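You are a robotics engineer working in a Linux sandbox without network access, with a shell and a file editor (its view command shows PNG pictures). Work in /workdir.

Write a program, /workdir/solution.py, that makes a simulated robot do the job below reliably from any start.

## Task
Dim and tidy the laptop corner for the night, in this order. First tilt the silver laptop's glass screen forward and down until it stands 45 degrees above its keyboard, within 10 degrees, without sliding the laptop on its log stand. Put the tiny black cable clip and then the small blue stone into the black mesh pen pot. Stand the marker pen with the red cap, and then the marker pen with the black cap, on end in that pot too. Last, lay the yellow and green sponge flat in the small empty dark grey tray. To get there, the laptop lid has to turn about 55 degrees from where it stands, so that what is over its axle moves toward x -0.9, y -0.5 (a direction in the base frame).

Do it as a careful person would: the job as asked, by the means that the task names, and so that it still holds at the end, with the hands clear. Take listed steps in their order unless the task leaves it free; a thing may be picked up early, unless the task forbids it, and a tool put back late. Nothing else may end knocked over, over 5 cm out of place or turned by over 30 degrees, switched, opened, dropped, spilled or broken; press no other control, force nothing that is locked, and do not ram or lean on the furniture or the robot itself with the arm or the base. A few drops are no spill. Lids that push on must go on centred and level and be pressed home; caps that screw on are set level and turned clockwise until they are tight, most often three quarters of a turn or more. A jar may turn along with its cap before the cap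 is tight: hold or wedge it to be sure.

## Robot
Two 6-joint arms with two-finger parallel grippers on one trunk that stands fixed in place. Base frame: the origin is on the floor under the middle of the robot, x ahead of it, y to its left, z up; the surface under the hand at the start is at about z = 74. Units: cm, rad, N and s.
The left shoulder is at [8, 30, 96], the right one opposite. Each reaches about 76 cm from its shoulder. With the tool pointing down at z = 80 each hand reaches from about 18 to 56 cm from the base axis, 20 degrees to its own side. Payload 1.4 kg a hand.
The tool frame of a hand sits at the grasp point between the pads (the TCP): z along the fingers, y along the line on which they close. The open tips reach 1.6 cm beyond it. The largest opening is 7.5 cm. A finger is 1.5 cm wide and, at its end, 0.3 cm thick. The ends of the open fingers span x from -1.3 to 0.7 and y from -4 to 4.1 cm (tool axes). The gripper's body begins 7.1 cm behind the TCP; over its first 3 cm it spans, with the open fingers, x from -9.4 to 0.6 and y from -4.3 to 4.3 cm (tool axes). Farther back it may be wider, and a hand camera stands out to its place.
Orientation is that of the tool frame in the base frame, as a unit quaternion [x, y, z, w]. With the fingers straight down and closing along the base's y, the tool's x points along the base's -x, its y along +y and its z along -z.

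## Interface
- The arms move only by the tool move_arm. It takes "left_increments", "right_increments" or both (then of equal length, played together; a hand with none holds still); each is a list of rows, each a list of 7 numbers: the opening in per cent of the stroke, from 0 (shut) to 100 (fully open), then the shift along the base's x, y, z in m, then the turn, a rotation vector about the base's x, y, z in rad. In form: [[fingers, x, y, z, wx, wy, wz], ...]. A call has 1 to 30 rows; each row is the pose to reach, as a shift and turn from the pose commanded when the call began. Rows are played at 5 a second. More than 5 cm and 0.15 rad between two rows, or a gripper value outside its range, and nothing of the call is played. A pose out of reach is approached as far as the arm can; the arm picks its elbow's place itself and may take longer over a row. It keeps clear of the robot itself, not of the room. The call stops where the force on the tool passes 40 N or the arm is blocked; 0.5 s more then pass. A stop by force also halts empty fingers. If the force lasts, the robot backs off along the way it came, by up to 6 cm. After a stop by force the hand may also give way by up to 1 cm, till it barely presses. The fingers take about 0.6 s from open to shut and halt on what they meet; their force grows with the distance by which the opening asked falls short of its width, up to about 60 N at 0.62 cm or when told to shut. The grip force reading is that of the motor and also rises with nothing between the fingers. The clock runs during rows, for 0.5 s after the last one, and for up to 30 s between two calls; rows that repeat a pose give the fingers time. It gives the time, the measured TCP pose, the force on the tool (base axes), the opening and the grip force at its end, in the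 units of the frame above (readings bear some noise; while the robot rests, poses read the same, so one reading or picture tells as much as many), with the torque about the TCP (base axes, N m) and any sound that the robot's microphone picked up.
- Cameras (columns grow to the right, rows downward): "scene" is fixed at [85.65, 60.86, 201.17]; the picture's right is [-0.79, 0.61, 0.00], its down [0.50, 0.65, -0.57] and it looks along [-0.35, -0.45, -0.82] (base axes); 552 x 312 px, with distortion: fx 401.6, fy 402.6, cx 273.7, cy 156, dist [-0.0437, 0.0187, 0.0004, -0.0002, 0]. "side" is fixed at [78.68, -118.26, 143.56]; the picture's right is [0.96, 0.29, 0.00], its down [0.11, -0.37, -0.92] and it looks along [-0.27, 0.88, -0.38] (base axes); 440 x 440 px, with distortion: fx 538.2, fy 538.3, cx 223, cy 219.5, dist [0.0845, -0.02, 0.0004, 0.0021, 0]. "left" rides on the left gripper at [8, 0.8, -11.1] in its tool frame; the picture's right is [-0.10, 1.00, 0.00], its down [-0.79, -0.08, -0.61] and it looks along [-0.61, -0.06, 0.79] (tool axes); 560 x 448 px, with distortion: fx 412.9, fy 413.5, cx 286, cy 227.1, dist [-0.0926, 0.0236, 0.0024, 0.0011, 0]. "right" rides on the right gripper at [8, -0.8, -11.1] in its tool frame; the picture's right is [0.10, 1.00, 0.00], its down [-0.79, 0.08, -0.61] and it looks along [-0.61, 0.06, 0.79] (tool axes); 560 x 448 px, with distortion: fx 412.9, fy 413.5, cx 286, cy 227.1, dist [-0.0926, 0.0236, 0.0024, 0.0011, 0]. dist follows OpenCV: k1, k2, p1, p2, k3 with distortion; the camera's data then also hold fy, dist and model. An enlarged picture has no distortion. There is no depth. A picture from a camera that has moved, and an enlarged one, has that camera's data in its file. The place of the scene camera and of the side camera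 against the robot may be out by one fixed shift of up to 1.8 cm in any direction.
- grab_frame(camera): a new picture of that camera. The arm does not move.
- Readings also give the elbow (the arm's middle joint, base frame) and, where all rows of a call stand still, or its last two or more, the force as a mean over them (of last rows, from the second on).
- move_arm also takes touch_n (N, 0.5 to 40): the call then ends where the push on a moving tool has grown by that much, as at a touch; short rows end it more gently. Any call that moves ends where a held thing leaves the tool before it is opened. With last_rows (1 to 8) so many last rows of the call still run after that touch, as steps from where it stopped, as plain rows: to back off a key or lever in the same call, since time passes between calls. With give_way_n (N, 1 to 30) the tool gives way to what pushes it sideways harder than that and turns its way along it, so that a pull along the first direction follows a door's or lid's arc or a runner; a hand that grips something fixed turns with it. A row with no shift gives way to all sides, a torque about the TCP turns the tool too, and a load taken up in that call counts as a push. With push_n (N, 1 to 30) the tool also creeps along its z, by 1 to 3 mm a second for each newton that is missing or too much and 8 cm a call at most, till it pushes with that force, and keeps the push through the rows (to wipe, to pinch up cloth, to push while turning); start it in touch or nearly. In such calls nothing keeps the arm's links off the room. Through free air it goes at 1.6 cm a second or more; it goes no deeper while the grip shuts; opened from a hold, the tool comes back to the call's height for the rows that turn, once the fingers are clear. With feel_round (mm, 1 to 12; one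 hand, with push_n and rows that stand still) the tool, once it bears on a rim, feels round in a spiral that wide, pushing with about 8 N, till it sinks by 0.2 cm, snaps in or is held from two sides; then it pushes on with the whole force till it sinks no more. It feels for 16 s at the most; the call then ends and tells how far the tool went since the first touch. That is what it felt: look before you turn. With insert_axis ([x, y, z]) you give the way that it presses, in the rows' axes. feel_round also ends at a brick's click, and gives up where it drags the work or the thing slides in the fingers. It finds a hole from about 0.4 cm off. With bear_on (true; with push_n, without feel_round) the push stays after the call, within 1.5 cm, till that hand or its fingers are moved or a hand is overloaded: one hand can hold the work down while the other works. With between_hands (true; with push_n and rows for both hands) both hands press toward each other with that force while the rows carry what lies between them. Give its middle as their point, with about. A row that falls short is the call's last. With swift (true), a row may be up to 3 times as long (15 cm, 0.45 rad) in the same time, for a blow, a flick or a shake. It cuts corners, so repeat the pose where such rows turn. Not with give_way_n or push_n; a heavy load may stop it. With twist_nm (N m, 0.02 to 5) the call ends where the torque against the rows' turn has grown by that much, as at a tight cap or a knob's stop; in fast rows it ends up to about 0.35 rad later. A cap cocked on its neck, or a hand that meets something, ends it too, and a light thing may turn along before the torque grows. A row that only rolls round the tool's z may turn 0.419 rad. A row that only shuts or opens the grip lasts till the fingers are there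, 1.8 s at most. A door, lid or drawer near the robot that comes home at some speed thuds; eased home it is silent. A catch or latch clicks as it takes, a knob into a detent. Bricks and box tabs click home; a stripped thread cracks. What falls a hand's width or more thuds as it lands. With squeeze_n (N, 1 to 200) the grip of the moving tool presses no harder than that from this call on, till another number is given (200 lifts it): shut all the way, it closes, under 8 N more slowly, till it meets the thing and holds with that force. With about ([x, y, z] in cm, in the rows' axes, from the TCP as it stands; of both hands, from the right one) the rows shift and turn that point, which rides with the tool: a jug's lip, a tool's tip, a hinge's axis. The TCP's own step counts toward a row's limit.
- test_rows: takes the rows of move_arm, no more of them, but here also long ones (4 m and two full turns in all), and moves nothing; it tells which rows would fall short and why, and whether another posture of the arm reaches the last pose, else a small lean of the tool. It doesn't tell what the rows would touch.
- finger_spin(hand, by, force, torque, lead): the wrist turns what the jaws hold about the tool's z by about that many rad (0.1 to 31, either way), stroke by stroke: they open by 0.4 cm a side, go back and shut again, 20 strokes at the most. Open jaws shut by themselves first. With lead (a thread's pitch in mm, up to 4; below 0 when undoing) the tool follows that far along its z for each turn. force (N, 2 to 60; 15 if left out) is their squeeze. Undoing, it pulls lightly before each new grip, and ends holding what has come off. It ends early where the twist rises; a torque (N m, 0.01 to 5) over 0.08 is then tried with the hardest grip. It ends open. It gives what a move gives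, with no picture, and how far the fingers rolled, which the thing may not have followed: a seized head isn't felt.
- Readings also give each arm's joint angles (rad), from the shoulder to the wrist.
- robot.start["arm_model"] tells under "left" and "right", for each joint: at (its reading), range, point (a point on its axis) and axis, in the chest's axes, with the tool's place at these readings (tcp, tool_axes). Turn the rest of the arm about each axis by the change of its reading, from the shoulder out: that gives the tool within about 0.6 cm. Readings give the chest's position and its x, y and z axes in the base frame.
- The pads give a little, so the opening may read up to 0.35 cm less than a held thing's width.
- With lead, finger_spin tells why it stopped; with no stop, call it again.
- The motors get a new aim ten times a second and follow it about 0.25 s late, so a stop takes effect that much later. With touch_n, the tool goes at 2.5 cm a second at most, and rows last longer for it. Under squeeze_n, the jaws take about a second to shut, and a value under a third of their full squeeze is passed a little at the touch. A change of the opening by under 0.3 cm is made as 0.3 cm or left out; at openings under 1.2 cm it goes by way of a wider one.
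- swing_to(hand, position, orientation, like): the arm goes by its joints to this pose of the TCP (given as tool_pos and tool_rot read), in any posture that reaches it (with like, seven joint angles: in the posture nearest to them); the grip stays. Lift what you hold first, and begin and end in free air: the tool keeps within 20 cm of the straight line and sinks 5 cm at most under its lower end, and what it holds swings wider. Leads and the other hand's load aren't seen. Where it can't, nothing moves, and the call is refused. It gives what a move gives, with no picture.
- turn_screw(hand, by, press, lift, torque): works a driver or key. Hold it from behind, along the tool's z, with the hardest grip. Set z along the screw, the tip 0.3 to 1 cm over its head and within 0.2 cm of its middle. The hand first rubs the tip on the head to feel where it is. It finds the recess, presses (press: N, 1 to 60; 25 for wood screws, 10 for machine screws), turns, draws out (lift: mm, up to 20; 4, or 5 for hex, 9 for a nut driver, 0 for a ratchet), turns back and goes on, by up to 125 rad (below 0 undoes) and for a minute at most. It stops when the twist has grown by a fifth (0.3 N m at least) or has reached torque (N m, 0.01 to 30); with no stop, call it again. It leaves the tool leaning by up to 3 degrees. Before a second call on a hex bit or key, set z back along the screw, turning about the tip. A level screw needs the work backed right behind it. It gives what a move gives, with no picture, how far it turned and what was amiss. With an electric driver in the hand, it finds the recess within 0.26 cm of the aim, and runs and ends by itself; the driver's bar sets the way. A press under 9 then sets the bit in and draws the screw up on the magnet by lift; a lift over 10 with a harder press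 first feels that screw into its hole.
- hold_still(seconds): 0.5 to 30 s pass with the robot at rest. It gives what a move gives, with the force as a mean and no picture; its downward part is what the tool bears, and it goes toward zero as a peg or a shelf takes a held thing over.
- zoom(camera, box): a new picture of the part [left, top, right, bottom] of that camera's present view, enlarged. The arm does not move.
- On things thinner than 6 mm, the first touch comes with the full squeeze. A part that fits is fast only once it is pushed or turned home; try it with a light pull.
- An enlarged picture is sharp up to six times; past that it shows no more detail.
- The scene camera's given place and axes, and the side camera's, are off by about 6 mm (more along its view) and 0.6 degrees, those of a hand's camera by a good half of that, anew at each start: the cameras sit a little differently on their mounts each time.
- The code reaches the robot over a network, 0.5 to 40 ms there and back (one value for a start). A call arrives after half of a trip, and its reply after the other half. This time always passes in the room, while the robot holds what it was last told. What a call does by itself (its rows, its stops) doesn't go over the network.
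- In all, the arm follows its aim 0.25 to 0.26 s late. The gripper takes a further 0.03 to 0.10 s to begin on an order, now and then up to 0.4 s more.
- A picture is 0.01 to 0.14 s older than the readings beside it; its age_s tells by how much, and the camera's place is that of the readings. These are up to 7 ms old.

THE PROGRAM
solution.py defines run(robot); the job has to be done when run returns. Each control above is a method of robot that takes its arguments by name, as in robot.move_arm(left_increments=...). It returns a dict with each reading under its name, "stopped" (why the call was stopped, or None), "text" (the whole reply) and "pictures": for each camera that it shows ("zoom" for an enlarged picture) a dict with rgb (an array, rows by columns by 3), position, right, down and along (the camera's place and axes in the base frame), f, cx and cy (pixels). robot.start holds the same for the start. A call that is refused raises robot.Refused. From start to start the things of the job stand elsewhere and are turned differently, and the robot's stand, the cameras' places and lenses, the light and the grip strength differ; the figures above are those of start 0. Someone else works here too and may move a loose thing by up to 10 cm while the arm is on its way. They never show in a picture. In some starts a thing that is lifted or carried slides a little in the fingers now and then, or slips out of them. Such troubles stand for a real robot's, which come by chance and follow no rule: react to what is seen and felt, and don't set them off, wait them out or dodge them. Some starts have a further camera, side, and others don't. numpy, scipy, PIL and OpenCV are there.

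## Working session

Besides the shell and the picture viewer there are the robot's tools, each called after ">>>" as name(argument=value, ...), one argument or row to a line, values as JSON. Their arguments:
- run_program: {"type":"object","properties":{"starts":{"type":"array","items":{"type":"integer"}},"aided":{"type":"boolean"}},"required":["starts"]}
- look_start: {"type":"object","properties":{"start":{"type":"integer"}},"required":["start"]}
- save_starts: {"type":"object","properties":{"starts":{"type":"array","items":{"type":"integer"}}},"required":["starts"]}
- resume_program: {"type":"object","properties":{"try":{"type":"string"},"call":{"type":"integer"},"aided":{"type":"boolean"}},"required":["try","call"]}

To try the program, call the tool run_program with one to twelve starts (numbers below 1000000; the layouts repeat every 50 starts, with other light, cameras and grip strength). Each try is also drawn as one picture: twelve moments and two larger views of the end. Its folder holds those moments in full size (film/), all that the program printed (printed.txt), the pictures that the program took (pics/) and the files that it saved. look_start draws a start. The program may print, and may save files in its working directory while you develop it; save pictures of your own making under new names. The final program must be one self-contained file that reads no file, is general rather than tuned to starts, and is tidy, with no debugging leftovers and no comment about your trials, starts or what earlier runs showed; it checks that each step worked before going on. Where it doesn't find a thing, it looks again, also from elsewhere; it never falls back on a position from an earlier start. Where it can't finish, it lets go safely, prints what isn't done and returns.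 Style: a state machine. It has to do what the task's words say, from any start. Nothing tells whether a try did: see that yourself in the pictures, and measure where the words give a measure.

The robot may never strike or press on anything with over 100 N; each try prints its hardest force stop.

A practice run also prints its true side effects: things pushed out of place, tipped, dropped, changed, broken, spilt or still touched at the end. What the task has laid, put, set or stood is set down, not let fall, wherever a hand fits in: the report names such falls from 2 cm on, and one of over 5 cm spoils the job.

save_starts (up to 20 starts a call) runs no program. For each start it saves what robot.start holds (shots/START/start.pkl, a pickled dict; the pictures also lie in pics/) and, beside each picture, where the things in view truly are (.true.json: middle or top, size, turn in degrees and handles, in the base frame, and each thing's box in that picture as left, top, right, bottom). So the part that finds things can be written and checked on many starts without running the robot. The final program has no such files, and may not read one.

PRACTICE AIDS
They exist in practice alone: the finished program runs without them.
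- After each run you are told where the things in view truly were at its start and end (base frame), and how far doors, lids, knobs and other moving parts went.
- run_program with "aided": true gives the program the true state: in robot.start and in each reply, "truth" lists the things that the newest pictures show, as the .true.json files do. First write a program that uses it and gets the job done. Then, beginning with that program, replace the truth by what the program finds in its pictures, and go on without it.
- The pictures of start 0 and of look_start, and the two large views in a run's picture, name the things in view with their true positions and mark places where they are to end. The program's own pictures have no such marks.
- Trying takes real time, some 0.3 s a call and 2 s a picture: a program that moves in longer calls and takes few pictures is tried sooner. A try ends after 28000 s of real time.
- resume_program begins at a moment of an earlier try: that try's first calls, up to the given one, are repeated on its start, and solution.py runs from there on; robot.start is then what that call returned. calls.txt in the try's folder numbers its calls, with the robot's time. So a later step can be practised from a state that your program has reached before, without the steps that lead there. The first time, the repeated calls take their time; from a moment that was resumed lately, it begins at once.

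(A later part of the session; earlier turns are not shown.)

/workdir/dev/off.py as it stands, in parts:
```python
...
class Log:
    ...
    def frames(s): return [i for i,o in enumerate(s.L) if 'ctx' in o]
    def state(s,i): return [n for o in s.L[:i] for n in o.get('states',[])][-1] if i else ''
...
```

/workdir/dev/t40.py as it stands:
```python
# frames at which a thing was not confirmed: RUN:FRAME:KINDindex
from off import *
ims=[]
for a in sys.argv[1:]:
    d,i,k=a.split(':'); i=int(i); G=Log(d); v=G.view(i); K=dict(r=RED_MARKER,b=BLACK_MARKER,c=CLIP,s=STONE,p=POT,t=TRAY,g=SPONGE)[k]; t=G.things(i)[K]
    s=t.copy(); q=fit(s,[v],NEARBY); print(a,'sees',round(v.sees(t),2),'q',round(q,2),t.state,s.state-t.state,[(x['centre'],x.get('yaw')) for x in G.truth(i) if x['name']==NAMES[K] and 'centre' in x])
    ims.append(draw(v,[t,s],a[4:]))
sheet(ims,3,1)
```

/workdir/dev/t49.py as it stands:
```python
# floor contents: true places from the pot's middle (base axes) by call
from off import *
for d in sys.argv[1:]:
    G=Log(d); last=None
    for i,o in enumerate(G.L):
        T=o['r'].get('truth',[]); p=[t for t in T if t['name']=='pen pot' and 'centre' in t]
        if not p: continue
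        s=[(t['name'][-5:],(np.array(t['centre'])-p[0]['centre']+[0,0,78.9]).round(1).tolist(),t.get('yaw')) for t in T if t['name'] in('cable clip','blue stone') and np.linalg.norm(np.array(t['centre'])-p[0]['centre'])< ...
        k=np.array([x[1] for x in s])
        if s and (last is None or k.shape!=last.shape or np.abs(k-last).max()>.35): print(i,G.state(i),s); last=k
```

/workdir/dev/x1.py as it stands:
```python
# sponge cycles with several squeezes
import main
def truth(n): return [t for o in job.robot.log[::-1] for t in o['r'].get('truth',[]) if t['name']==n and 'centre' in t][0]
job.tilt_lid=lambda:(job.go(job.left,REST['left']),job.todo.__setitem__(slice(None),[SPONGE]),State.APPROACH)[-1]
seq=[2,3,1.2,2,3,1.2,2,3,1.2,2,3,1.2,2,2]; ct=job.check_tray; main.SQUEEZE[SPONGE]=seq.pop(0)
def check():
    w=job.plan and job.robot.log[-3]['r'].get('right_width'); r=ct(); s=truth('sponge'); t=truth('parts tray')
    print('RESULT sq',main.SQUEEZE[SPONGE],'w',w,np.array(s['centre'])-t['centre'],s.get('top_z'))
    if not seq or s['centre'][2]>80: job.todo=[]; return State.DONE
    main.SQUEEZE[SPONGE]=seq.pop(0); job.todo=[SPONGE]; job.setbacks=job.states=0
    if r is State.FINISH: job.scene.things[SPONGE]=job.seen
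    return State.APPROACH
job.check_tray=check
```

```bash
cd /workdir/dev && tail -32 ../runs/034_start34/trace.txt | head -11; python3 t49.py 034_start34; python3 - <<'E'
from off import *
G=Log('034_start31'); print([(i,G.state(i)) for i in G.frames() if 160<i<195])
E
python3 t40.py 034_start31:173:t 034_start31:175:t 034_start31:178:t 034_start31:180:t
```

```text
[83 t222] approach [87 t235] grasp [92 t247] aim [94 t251] offer align 0.91 [-0.22 -0.58  0.  ]
pot 0.91 [ 0.   -0.27  0.  ] held 0.81 [ 0.16  0.1   0.11 -0.03 -0.03]
[97 t258] offer pot 0.93 [0.11 0.   0.  ] held 0.81 [ 0.15  0.27  0.01 -0.    0.04]
[99 t270] stand short 0.29 spot [ 2.7  -0.72  0.4 ] lean [ 1.08 -0.29  9.4 ] score 6.8
ends [ 1.34 -0.13  0.66  2.76 -0.61 14.02]
[114 t298] check_pot lying {'cable clip': array([-2.4, -0.4]), 'blue stone': array([-0.2,  1.8])}
standing marker with the red cap 0.59 [[ 2.87  0.44  1.98]
 [-1.11 -1.38 13.83]]
Done: stand the marker with the red cap in the pot.
[118 t312] approach [122 t332] grasp [128 t345] aim [130 t352] offer align 0.85 [-0.22 -1.06  0.  ]
pot 0.87 [ 0.21 -0.32  0.  ] held 0.82 [-0.14  0.23 -0.46  0.   -0.02]
54 put_in [(' clip', [-1.8, 0.6, 75.2], -159.0)]
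77 put_in [(' clip', [-2.1, -1.3, 75.2], -156.0), ('stone', [-0.3, 1.5, 75.8], -140.0)]
177 stand [(' clip', [-2.1, -0.9, 75.2], -159.0), ('stone', [-0.2, 1.7, 75.8], -149.0)]
[(162, 'check_pot'), (164, 'approach'), (166, 'approach'), (173, 'aim'), (175, 'aim'), (178, 'search'), (180, 'search'), (182, 'aim'), (184, 'aim'), (187, 'search'), (189, 'search'), (191, 'aim'), (193, 'aim')]
034_start31:173:t sees 0.72 q 0.42 [ 55.49 -25.84  74.     1.32  -0.  ] [ 0.06 -0.32  0.07 -0.    0.  ] [([55.2, -26.0, 74.8], 76.0)]
034_start31:175:t sees 0.75 q 0.44 [ 55.49 -25.84  74.     1.32  -0.  ] [ 0.02  0.01  0.06 -0.01 -0.  ] [([55.2, -26.0, 74.8], 76.0)]
034_start31:178:t sees 0.06 q 0.9 [ 55.49 -25.84  74.     1.32  -0.  ] [-0.35  0.45 -0.02 -0.    0.  ] []
034_start31:180:t sees 0.5 q 0.76 [ 55.49 -25.84  74.     1.32  -0.  ] [-0.19 -0.08 -0.   -0.02 -0.  ] [([55.2, -26.0, 74.8], 76.0)]
```

```bash
cd /workdir; wc -l src/*.py; cat build.sh
```

```text
   116 src/p1_geometry.py
   236 src/p2_arm.py
   596 src/p3_vision.py
   186 src/p4_scene.py
   442 src/p5_plans.py
   508 src/p6_job.py
  2084 total
#!/bin/sh
# ./build.sh [final | RUN CALL [STATE]]   (EXP=x1.py STOP=approach in the environment)
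cd /workdir; cat src/p*.py > main.py; python3 -c "import ast;ast.parse(open('main.py').read())"
if [ "$1" = final ]; then cp main.py solution.py; exit; fi
cp dev/wrap.py solution.py
if [ -n "$2" ]; then sed -i "s/^RESUME=None/RESUME=('$1',$2,'$3')/" solution.py; fi
if [ -n "$EXP" ]; then sed -i "s/^EXP=None/EXP='$EXP'/" solution.py; fi
if [ -n "$STOP" ]; then sed -i "s/^STOP=None/STOP='$STOP'/" solution.py; fi
```

View /workdir/view/a.png

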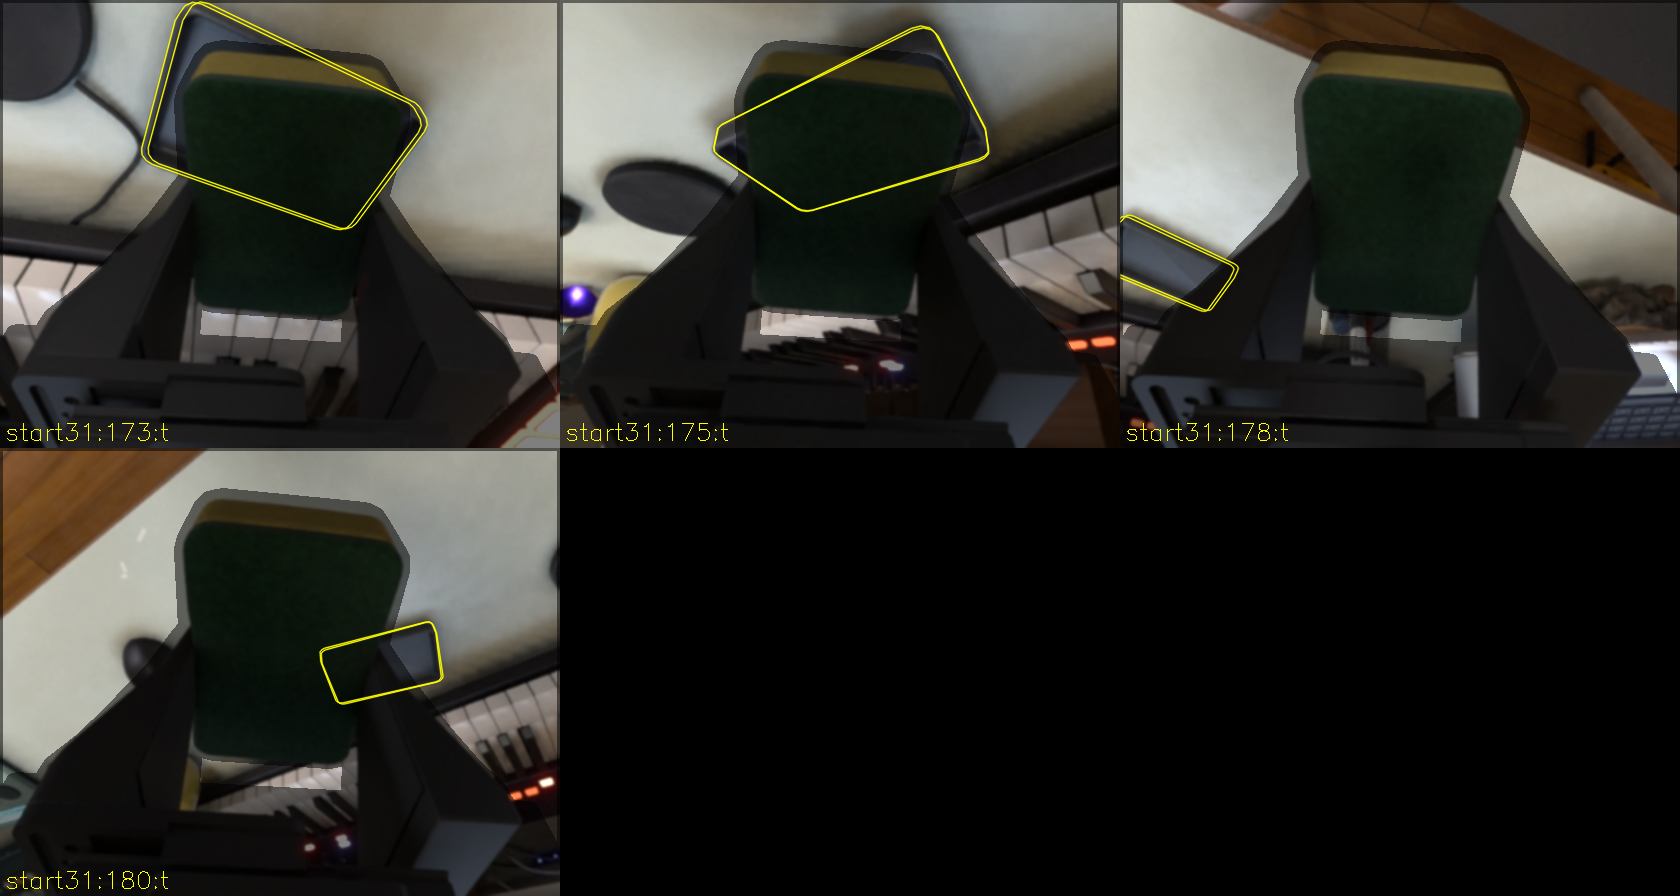

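```bash
cd /workdir; cat src/p6_job.py
```

```text
# -------------------------------------------------------------------------------------- job

def stance(x, y, z, heading, tilt):
    return shift(x, y, z) @ pointing(heading, tilt)


def down_to(pose, *heights):
    return [shift(z=height) @ pose for height in (*heights, 0)]


DESK_VIEWS = [stance(*values) for values in (
    (40, -28, 96, 0, 0.4), (40, -24, 100, 1.2, 0.4), (32, -44, 98, 0.8, -0.1), (26, -42, 95, 0.7, 0.3),
    (24, -30, 97, 0.2, 0), (22, -10, 98, 0.3, 0), (30, -22, 100, -0.7, 0.1), (32, -26, 100, -1.1, 0.3))]
FURTHER_DESK_VIEWS = [stance(*values) for values in (
    (46, -42, 96, -0.5, 0.2), (50, -30, 97, 0.3, 0.1), (46, -16, 98, 0.9, 0.1), (32, -8, 96, 1.0, 0.1),
    (26, -20, 94, 0.4, -0.3), (28, -44, 95, -0.8, -0.2))]
LID_VIEWS = {"right": [stance(28, -22, 106, 0.8, 1.1), stance(28, -10, 98, 0.9, 1.2), stance(32, -16, 98, 0.8, 1.2)],
             "left": [stance(32, 32, 98, 0, 1.0), stance(24, 26, 106, 0.4, 0.9), stance(32, 20, 98, 0.4, 1.1)]}
REST = {"right": stance(28, -36, 98, 0, 0.2), "left": stance(24, 48, 98, 0.7, 0.2)}

LID_GOAL, LID_TOLERANCE = 45 * DEG, 6 * DEG
SQUEEZE = {CLIP: 15, STONE: 25, RED_MARKER: 25, BLACK_MARKER: 25, SPONGE: 2}
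GRIP_WIDTH = {CLIP: (1.0, 3.0), STONE: (1.8, 3.8), RED_MARKER: (1.2, 2.3), BLACK_MARKER: (1.2, 2.3), SPONGE: (2.0, 7.0)}
STEPS = {LID: "tilt the laptop's screen to 45 degrees", CLIP: "put the cable clip into the pot",
         STONE: "put the blue stone into the pot", RED_MARKER: "stand the marker with the red cap in the pot",
         BLACK_MARKER: "stand the marker with the black cap in the pot", SPONGE: "lay the sponge in the tray"}
MOST_SETBACKS, MOST_STATES, MOST_PROBES = 8, 70, 4       # for each step
MOST_TIME = 1090.0


class State(Enum):
    SURVEY = auto()
    FIND_LID = auto()
    TILT_LID = auto()
    CHECK_LID = auto()
    SEARCH = auto()
    APPROACH = auto()
    GRASP = auto()
    AIM = auto()
    PUT_IN = auto()
    OFFER = auto()
    STAND = auto()
    LAY = auto()
    SET_DOWN = auto()
    CHECK_POT = auto()
    CHECK_TRAY = auto()
    RECOVER = auto()
    FINISH = auto()
    DONE = auto()


class Job:
    """The state machine. Each state is a method of the same name that returns the next state."""

    def __init__(self, robot):
        self.robot = robot
        self.right, self.left = Arm(robot, "right"), Arm(robot, "left")
        self.scene = Scene([self.right, self.left])
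        self.todo = list(STEPS)
        self.plan = None
        self.hold = None
        self.feet = {}                   # the end that each marker in the pot stands on
        self.lost = set()                # the things that have to be searched for
        self.released = False            # whether the thing was last seen in or over its place ...
        self.gone = False                # ... and has since been looked for all over the desk in vain
        self.watching = None             # while the left hand looks at the pot, its first picture
        self.setbacks = self.states = self.blind_looks = 0

    def run(self):
        state = State.SURVEY
        while state is not State.DONE:
            self.states += 1
            try:
                state = getattr(self, state.name.lower())()
            except (Setback, self.robot.Refused) as trouble:
                print(f"Setback in {state.name}: {trouble}")
                self.setbacks += 1
                state = State.DONE if state is State.FINISH else State.RECOVER
            for view in self.scene.views:
                view.maps.clear()
            spent = self.setbacks > MOST_SETBACKS or self.states > MOST_STATES or self.right.time > MOST_TIME
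            if spent and state is not State.DONE:
                state = State.FINISH
        for kind in self.todo:
            print(f"Not done: {STEPS[kind]}.")

    # Helpers

    @property
    def kind(self):
        return self.todo[0]

    @property
    def target(self):
        return TRAY if self.kind is SPONGE else POT

    @property
    def load(self):
        return self.hold.parts() if self.hold else ()

    def step_done(self):
        print(f"Done: {STEPS[self.todo.pop(0)]}.")
        self.released = self.gone = False
        self.lost.clear()
        self.setbacks = self.states = self.blind_looks = 0
        return State.APPROACH if self.todo else State.FINISH

    def lose(self, kind):
        self.lost.add(kind)
        return Setback(f"the {kind.name} is not where it was")

    def room(self, arm, *ignore):
        return Room(self.scene, arm, self.hold if arm is self.right else None, ignore)

    def go(self, arm, pose, *ignore):
        goal = arm.solve(pose)
        if goal is None:
            raise Setback("a pose is out of reach")
        arm.follow(self.room(arm, *ignore).route(goal, max(arm.width, arm.opening)))

    def look(self, arm):
        picture = self.robot.grab_frame(camera=arm.side)["pictures"][arm.side]
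        return View(arm, picture, self.load if arm is self.right else ())

    def tour(self, arm, poses):
        """Pictures from those of the poses that are clear, one after the other."""
        for pose in poses:
            if self.room(arm).gap([pose], arm.width) > 1.5:
                self.go(arm, pose)
                yield self.look(arm)

    def sight(self, kind):
        """Takes a picture, brings the scene up to date with it and returns a thing as it lies from the hand."""
        view = self.look(self.right)
        sighting = self.scene.observe(view, kind)
        if sighting:
            view.play[:] = 0
            view.reset()
            fit(sighting, [view], NEARBY)
        return sighting

    def inspect(self, kind):
        """Two pictures of the pot or the tray from different sides."""
        self.right.opening = STROKE
        poses = viewpoints(self.room(self.right, kind if kind is TRAY else None), self.scene.things[kind], STROKE)
        views = list(self.tour(self.right, poses[:2]))
        if not views:
            raise Setback(f"the {kind.name} can't be looked at")
        return views

    def watch(self):
        """Takes the pot's place and the held marker's pose from the left hand's camera."""
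        arm, scene, tool = self.left, self.scene, self.right.tool()
        if not self.watching:
            poses = watchpoints(self.room(arm), tool, self.hold)
            if not poses:
                raise Setback("the left hand has no view of the pot")
            arm.opening = STROKE
            self.go(arm, poses[3 * self.blind_looks % len(poses)])
        view = self.look(arm)
        if not self.watching:
            self.watching = view
            scene.align(view)
        view.play = self.watching.play
        view.reset()
        for part in hand_parts(self.right.width):
            view.hide(apply(tool, part))
        pot = scene.things[POT].copy()
        quality = fit_rim(pot, [view], 3.0)
        print("pot", round(quality, 2), pot.state[:3] - scene.things[POT].state[:3], end=" ")
        hold = find_held(view, tool, self.hold)
        if hold is None or quality < 0.7 * SURE:
            self.blind_looks += 1
            raise Setback("the left camera does not show the marker over the pot")
        self.hold, scene.things[POT] = hold, pot

    def park(self):
        if self.watching:
            self.go(self.left, REST["left"])
            self.watching = None

    def along(self, way):
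        """The poses that take the held marker along a planned way."""
        middle = self.scene.things[POT].state[:3]
        return [standing_pose(self.hold, self.plan.heading, middle + foot, lean) for foot, lean in way]

    def let_go(self, opening, retreat):
        """Opens the fingers where they are and withdraws them by this vector."""
        self.right.grip(opening)
        self.hold = None
        self.right.slide(shift(*retreat) @ self.right.tool(), pace=1.5)

    def let_go_of_sponge(self):
        """A fingertip that rubs up the sponge's side catches in it. So the hand begins to rise, which makes
        it swerve a little, before the fingers open."""
        self.right.slide(shift(z=0.9) @ self.right.tool(), pace=0.5)
        self.let_go(STROKE, 2.8 * UP)

    # The lid

    def survey(self):
        self.left.opening = 0
        self.left.slide(placed(self.left.tool(), np.array([26, self.left.tool()[1, 3], 95])))
        self.scene.survey(list(self.tour(self.right, DESK_VIEWS)))
        return State.FIND_LID

    def find_lid(self):
        for arm in (self.right, self.left):
            arm.opening = 0
            sightings = (self.scene.find_lid(view) for view in self.tour(arm, LID_VIEWS[arm.side]))
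            if not list(islice(filter(None, sightings), 2)):
                raise Setback(f"the {arm.side} camera does not show the laptop's screen")
        return State.TILT_LID

    def tilt_lid(self):
        arm, lid = self.left, self.scene.things[LID]
        poses = plan_tilting(self.room(arm, LID), lid, LID_GOAL + DEG)
        if poses is None:
            raise Setback("the lid is out of reach")
        self.go(arm, poses[0])
        arm.slide(poses[0], within=0.7)
        if arm.lower(poses[1], within=0.7) > 1.5:
            raise Setback("the fingers did not get behind the lid")
        try:
            arm.follow([arm.solve(pose) for pose in poses[2:-1]], pace=1.0)
        finally:
            edge = apply(arm.tool(), HOOK) - lid.state[:3]
            self.scene.things[LID] = Thing(LID, np.r_[lid.state[:4], np.arctan2(edge[2], edge @ toward(lid.state[3]))])
        arm.slide(poses[-1])
        self.go(arm, REST["left"])
        return State.CHECK_LID

    def check_lid(self):
        angles = (self.scene.measure_lid(view) for view in self.tour(self.right, LID_VIEWS["right"][::-1]))
        angle = next(filter(None, angles), None)
        if angle is None:
            raise Setback("the laptop's screen does not show")
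        print(f"The screen stands at {angle / DEG:.0f} degrees.")
        if angle > LID_GOAL + LID_TOLERANCE:
            raise Setback("the lid is not yet far enough down")
        return self.step_done() if angle > LID_GOAL - 10 * DEG else State.FINISH

    # Taking a thing

    def search(self):
        """Looks over the desk, near the hand first, till it has found what is lost."""
        arm, scene, views = self.right, self.scene, []
        then = State.AIM if self.hold else State.CHECK_POT if self.released and POT in self.lost else State.APPROACH
        self.lost |= {POT, TRAY, self.kind if then is State.APPROACH else POT} - scene.things.keys()
        if not self.hold:
            arm.opening = STROKE
        hidden = hand_mask(arm, arm.opening, self.load)
        near = np.r_[ring(4, 6, DESK), ring(10, 12, DESK)] + arm.tool()[:3, 3] * [1, 1, 0]
        poses = sorted(DESK_VIEWS, key=lambda pose: -share_in_view(arm, pose, hidden, near))
        for view in self.tour(arm, poses + FURTHER_DESK_VIEWS):
            if scene.observe(view, POT):
                self.lost.discard(POT)
            views.append(view)
            if len(views) % 2 == 0:
                self.lost = scene.renew(self.lost, views)
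                if not self.lost:
                    return then
        if self.lost == {self.kind} and self.released and self.target is POT:
            self.gone = True
            return State.CHECK_POT
        self.setbacks += 3
        raise Setback("not to be found: " + ", ".join(kind.name for kind in self.lost))

    def approach(self):
        arm, kind = self.right, self.kind
        if not {kind, POT, TRAY} <= self.scene.things.keys():
            return State.SEARCH
        thing = self.scene.things[kind].copy()
        plan = self.plan = plan_grasp(self.scene, arm, thing)[0]
        if plan is None:
            self.lost.add(kind)
            raise Setback(f"there is no way to take the {kind.name}")
        arm.opening = plan.opening
        grip = invert(thing.pose) @ plan.pose
        for pose in (*viewpoints(self.room(arm, kind), thing, plan.opening, like=plan.pose)[:1], None):
            self.go(arm, shift(z=HOVER) @ plan.pose if pose is None else pose)
            sighting = self.sight(kind)
            if sighting is None:
                self.scene.failures.append(plan.pose)
                raise self.lose(kind)
            if sighting.distance(thing) > 1.2:
                return State.APPROACH
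            sighting.state[2] = thing.state[2]
            if kind is STONE:
                sighting.state[3] = thing.state[3]
            plan.pose = sighting.pose @ grip
        return State.GRASP

    def grasp(self):
        arm, plan, kind = self.right, self.plan, self.kind
        if arm.descend(down_to(plan.pose, 4.0, 2.2)) > 0.8:
            self.scene.failures.append(plan.pose)
            raise Setback(f"the fingers did not get round the {kind.name}")
        missed = invert(arm.tool()) @ plan.pose
        arm.grip(0, squeeze_n=SQUEEZE[kind])
        narrowest, widest = GRIP_WIDTH[kind]
        if not narrowest < arm.width < widest:
            arm.grip(plan.opening)
            raise Setback(f"the fingers missed the {kind.name}")
        self.hold = Hold(kind, missed @ plan.hold.pose, plan.hold.foot, arm.width)
        self.released = False
        del self.scene.things[kind]
        arm.slide(shift(z=HOVER) @ plan.pose, pace=1.5)
        return State.AIM

    # Placing it

    def aim(self):
        """Makes sure where the pot or the tray is."""
        arm, target = self.right, self.scene.things[self.target]
        plan = plan_placing(self.scene, arm, self.hold)
        if plan is None:
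            return State.SET_DOWN
        like = plan.pose if self.kind is SPONGE else None
        poses = viewpoints(self.room(arm, self.target if like is not None else None), target, arm.width, self.load, like)
        for pose in poses[:2]:
            self.go(arm, pose)
            sighting = self.sight(self.target)
            if sighting:
                self.scene.things[self.target] = resting(self.target, sighting.pose)
                return State.LAY if self.kind is SPONGE else State.OFFER if self.kind in MARKERS else State.PUT_IN
        raise self.lose(self.target)

    def put_in(self):
        arm, pot = self.right, self.scene.things[POT].copy()
        plan = plan_placing(self.scene, arm, self.hold)
        if plan is None:
            return State.SET_DOWN
        above = (DESK + POT_HEIGHT + 3 - apply(plan.pose, (0, 0, TIP))[2]) * UP
        self.go(arm, shift(*above) @ plan.pose)
        self.released = True
        sighting = self.sight(POT)
        if sighting is None and self.setbacks == 0 or sighting and sighting.distance(pot) > 1.5:
            raise Setback("the pot does not show under the hand")
        pose = shift(*((sighting or pot).state - pot.state)[:2]) @ plan.pose
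        if arm.descend(down_to(pose, above[2] - 1.3, above[2] - 2.6), within=0.5) >= 1.0 or arm.width < self.hold.width - 0.6:
            self.scene.failures.append(pose)
            raise Setback(f"the {self.kind.name} did not get into the pot")
        self.let_go(plan.opening, above)
        arm.grip(0)
        if arm.width > 0.5:
            self.hold = replace(self.plan.hold, width=arm.width)
            raise Setback(f"the {self.kind.name} stayed in the fingers")
        return State.CHECK_POT

    def offer(self):
        """Holds the marker over the pot, till the left camera shows it there as planned."""
        plan = self.plan = plan_placing(self.scene, self.right, self.hold)
        if plan is None:
            return State.SET_DOWN
        planned = self.along(plan.way_in)[0]
        self.go(self.right, planned)
        self.released = True
        self.watch()
        way = self.along(plan.way_in + plan.way_up)
        clear = self.room(self.right).gap(way, plan.opening, landing=True) > 0
        return State.STAND if clear and np.linalg.norm(difference(planned, way[0])) < 1.2 else State.OFFER

    def stand(self):
        """Lowers the marker's foot to the floor. Where it meets the stone or the clip, other spots are tried."""
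        arm, scene, plan = self.right, self.scene, self.plan
        way = self.along(plan.way_in)
        arm.slide(way[1])
        arm.descend(way[2:], within=0.9)
        short = (arm.tool() - way[-1])[2, 3]
        print("short", round(short, 2), "spot", plan.way_in[-1][0], "lean", plan.way_up[-1][1], "score", round(plan.score, 1))
        if short > 3.2 or short > 1.0 and len(scene.blocked) < MOST_PROBES:
            arm.slide(way[0], pace=2.0)
            if short > 3.2:
                scene.failures.append(plan.pose)
                raise Setback(f"the {self.kind.name} did not get into the pot")
            scene.blocked.append(plan.way_in[-1][0][:2])
            return State.OFFER
        *inward, upright = (shift(z=short * (short > 1.0)) @ pose for pose in self.along(plan.way_up))
        for pose in inward[bool(scene.standing):]:
            arm.slide(pose, within=0.4, pace=0.8)
        arm.lower(upright, within=0.4)
        self.feet[self.kind] = self.hold.foot
        ends = apply(arm.tool(), self.hold.ends())
        print("ends", (ends - scene.things[POT].state[:3]).ravel())
        retreat, room = (ends[1] - ends[0]) * 0.45, self.room(arm)
        roomy = (opening for opening in (6.0, 5.0, 4.2) if room.gap(down_to(arm.tool(), 3), opening, landing=True) > 0.8)
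        scene.standing[self.kind] = np.linspace(*ends, 18) - scene.things[POT].state[:3]
        scene.blocked.clear()
        self.let_go(next(roomy, plan.opening), retreat)
        self.park()
        return State.CHECK_POT

    def lay(self):
        arm = self.right
        plan = plan_placing(self.scene, arm, self.hold)
        if plan is None:
            return State.SET_DOWN
        self.go(arm, shift(z=HOVER) @ plan.pose, TRAY)
        if arm.descend(down_to(plan.pose, 4.4, 3.0, 1.7), within=0.3) > 0.7:
            raise Setback("the sponge did not get into the tray")
        hold, seated = self.hold, arm.tool()
        self.let_go_of_sponge()
        sponge = search_tray([self.look(arm)], self.scene.things[TRAY])
        if sponge and sponge.state[2] > DESK + TRAY_FLOOR + 1.5:
            arm.slide(seated, pace=1.5)
            self.hold = hold
            raise Setback("the sponge hangs on a finger")
        arm.slide(shift(z=HOVER) @ seated)
        return State.CHECK_TRAY

    def set_down(self):
        """Puts the held thing on a bare part of the desk, where it can be taken in a better way."""
        arm, hold = self.right, self.hold
        self.park()
        plans = plan_setting_down(self.room(arm), hold)
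        if not plans:
            raise Setback("there is no bare place on the desk")
        rests = [(plan, resting(hold.kind, plan.pose @ hold.pose)) for plan in plans]
        handy = (rest for rest in rests if plan_grasp(self.scene, arm, rest[1])[1])
        plan, thing = next(handy, rests[0])
        self.go(arm, shift(z=HOVER) @ plan.pose)
        arm.descend(down_to(plan.pose, 3.5, 1.5), within=0.3)
        if hold.kind is SPONGE:
            self.let_go_of_sponge()
        else:
            self.let_go(plan.opening, HOVER * UP)
        self.scene.things[hold.kind] = thing
        return State.APPROACH

    # Checks

    def check_pot(self):
        scene, kind, views = self.scene, self.kind, self.inspect(POT)
        pot = scene.things[POT].copy()
        if fit(pot, views, NEARBY) < 0.8 * SURE:
            raise self.lose(POT)
        scene.things[POT] = pot.copy()
        lying = search_pot_floor(views, pot, kind is not CLIP)
        scene.lying.update(lying)
        print("lying", {k.name: v for k, v in scene.lying.items()})
        inside = kind in lying
        if kind in MARKERS:
            for marker, foot in self.feet.items():
                quality, points = search_standing(marker, foot, views, pot)
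                print("standing", marker.name, round(quality, 2), points[[0, -1]] - pot.state[:3])
                if quality > 0.45:
                    scene.standing[marker] = points - pot.state[:3]
                    for view in views:
                        view.hide((points[:, None] + disc(0.6, 0, 0)).reshape(-1, 3))
            inside = kind in self.feet and quality > 0.45
        for view in views:
            view.hide(apply(pot.pose, POT.points))
        if not (inside and kind in MARKERS) and scene.find(kind, views):
            raise Setback(f"the {kind.name} lies beside the pot")
        return self.step_done() if inside or self.gone else State.SEARCH

    def check_tray(self):
        views, tray = self.inspect(TRAY), self.scene.things[TRAY].copy()
        sponge = search_tray(views, tray)
        if sponge is None:
            raise Setback("the sponge does not show in the tray")
        bulk = apply(sponge.pose, LAID_SPONGES[-1].points)
        for view in views:
            view.hide(bulk)
        refine(tray, views, (12, 7, 4), NEARBY)
        corners = np.abs(apply(invert(tray.pose), bulk)[:, :2])
        print("sponge", corners.max(axis=0), tray.state - self.scene.things[TRAY].state)
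        if abs(sponge.state[4]) < 0.1 and np.all(corners < np.array(TRAY_INSIDE) / 2 + 0.5):
            return self.step_done()
        self.scene.things[SPONGE] = Thing(SPONGE, (*sponge.state[:3], sponge.state[3] - np.pi / 2, 0), "not sponge")
        self.setbacks += 1
        return State.APPROACH

    # Setbacks and the end

    def recover(self):
        """Lifts the hands clear and takes stock."""
        for arm in (self.left, self.right):
            if self.room(arm).clearance(arm.joints, arm.width) < 1.0:
                arm.slide(shift(z=HOVER) @ arm.tool(), pace=2.0)
        self.park()
        if self.kind is LID:
            if LID not in self.scene.things or self.scene.things[LID].state[4] > 80 * DEG:
                return State.FIND_LID
            self.go(self.left, REST["left"])
            return State.TILT_LID if self.scene.things[LID].state[4] > LID_GOAL + LID_TOLERANCE else State.CHECK_LID
        if self.hold:
            self.right.grip(0, squeeze_n=SQUEEZE[self.kind])
            if self.right.width < GRIP_WIDTH[self.kind][0]:
                self.hold = None
        if self.lost or not (self.hold or self.kind in self.scene.things):
            return State.SEARCH
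        return State.AIM if self.hold else State.APPROACH

    def finish(self):
        if self.hold:
            self.set_down()
        for arm in (self.right, self.left):
            self.go(arm, REST[arm.side])
        return State.DONE


def run(robot):
    cv2.setNumThreads(1)
    Job(robot).run()
```

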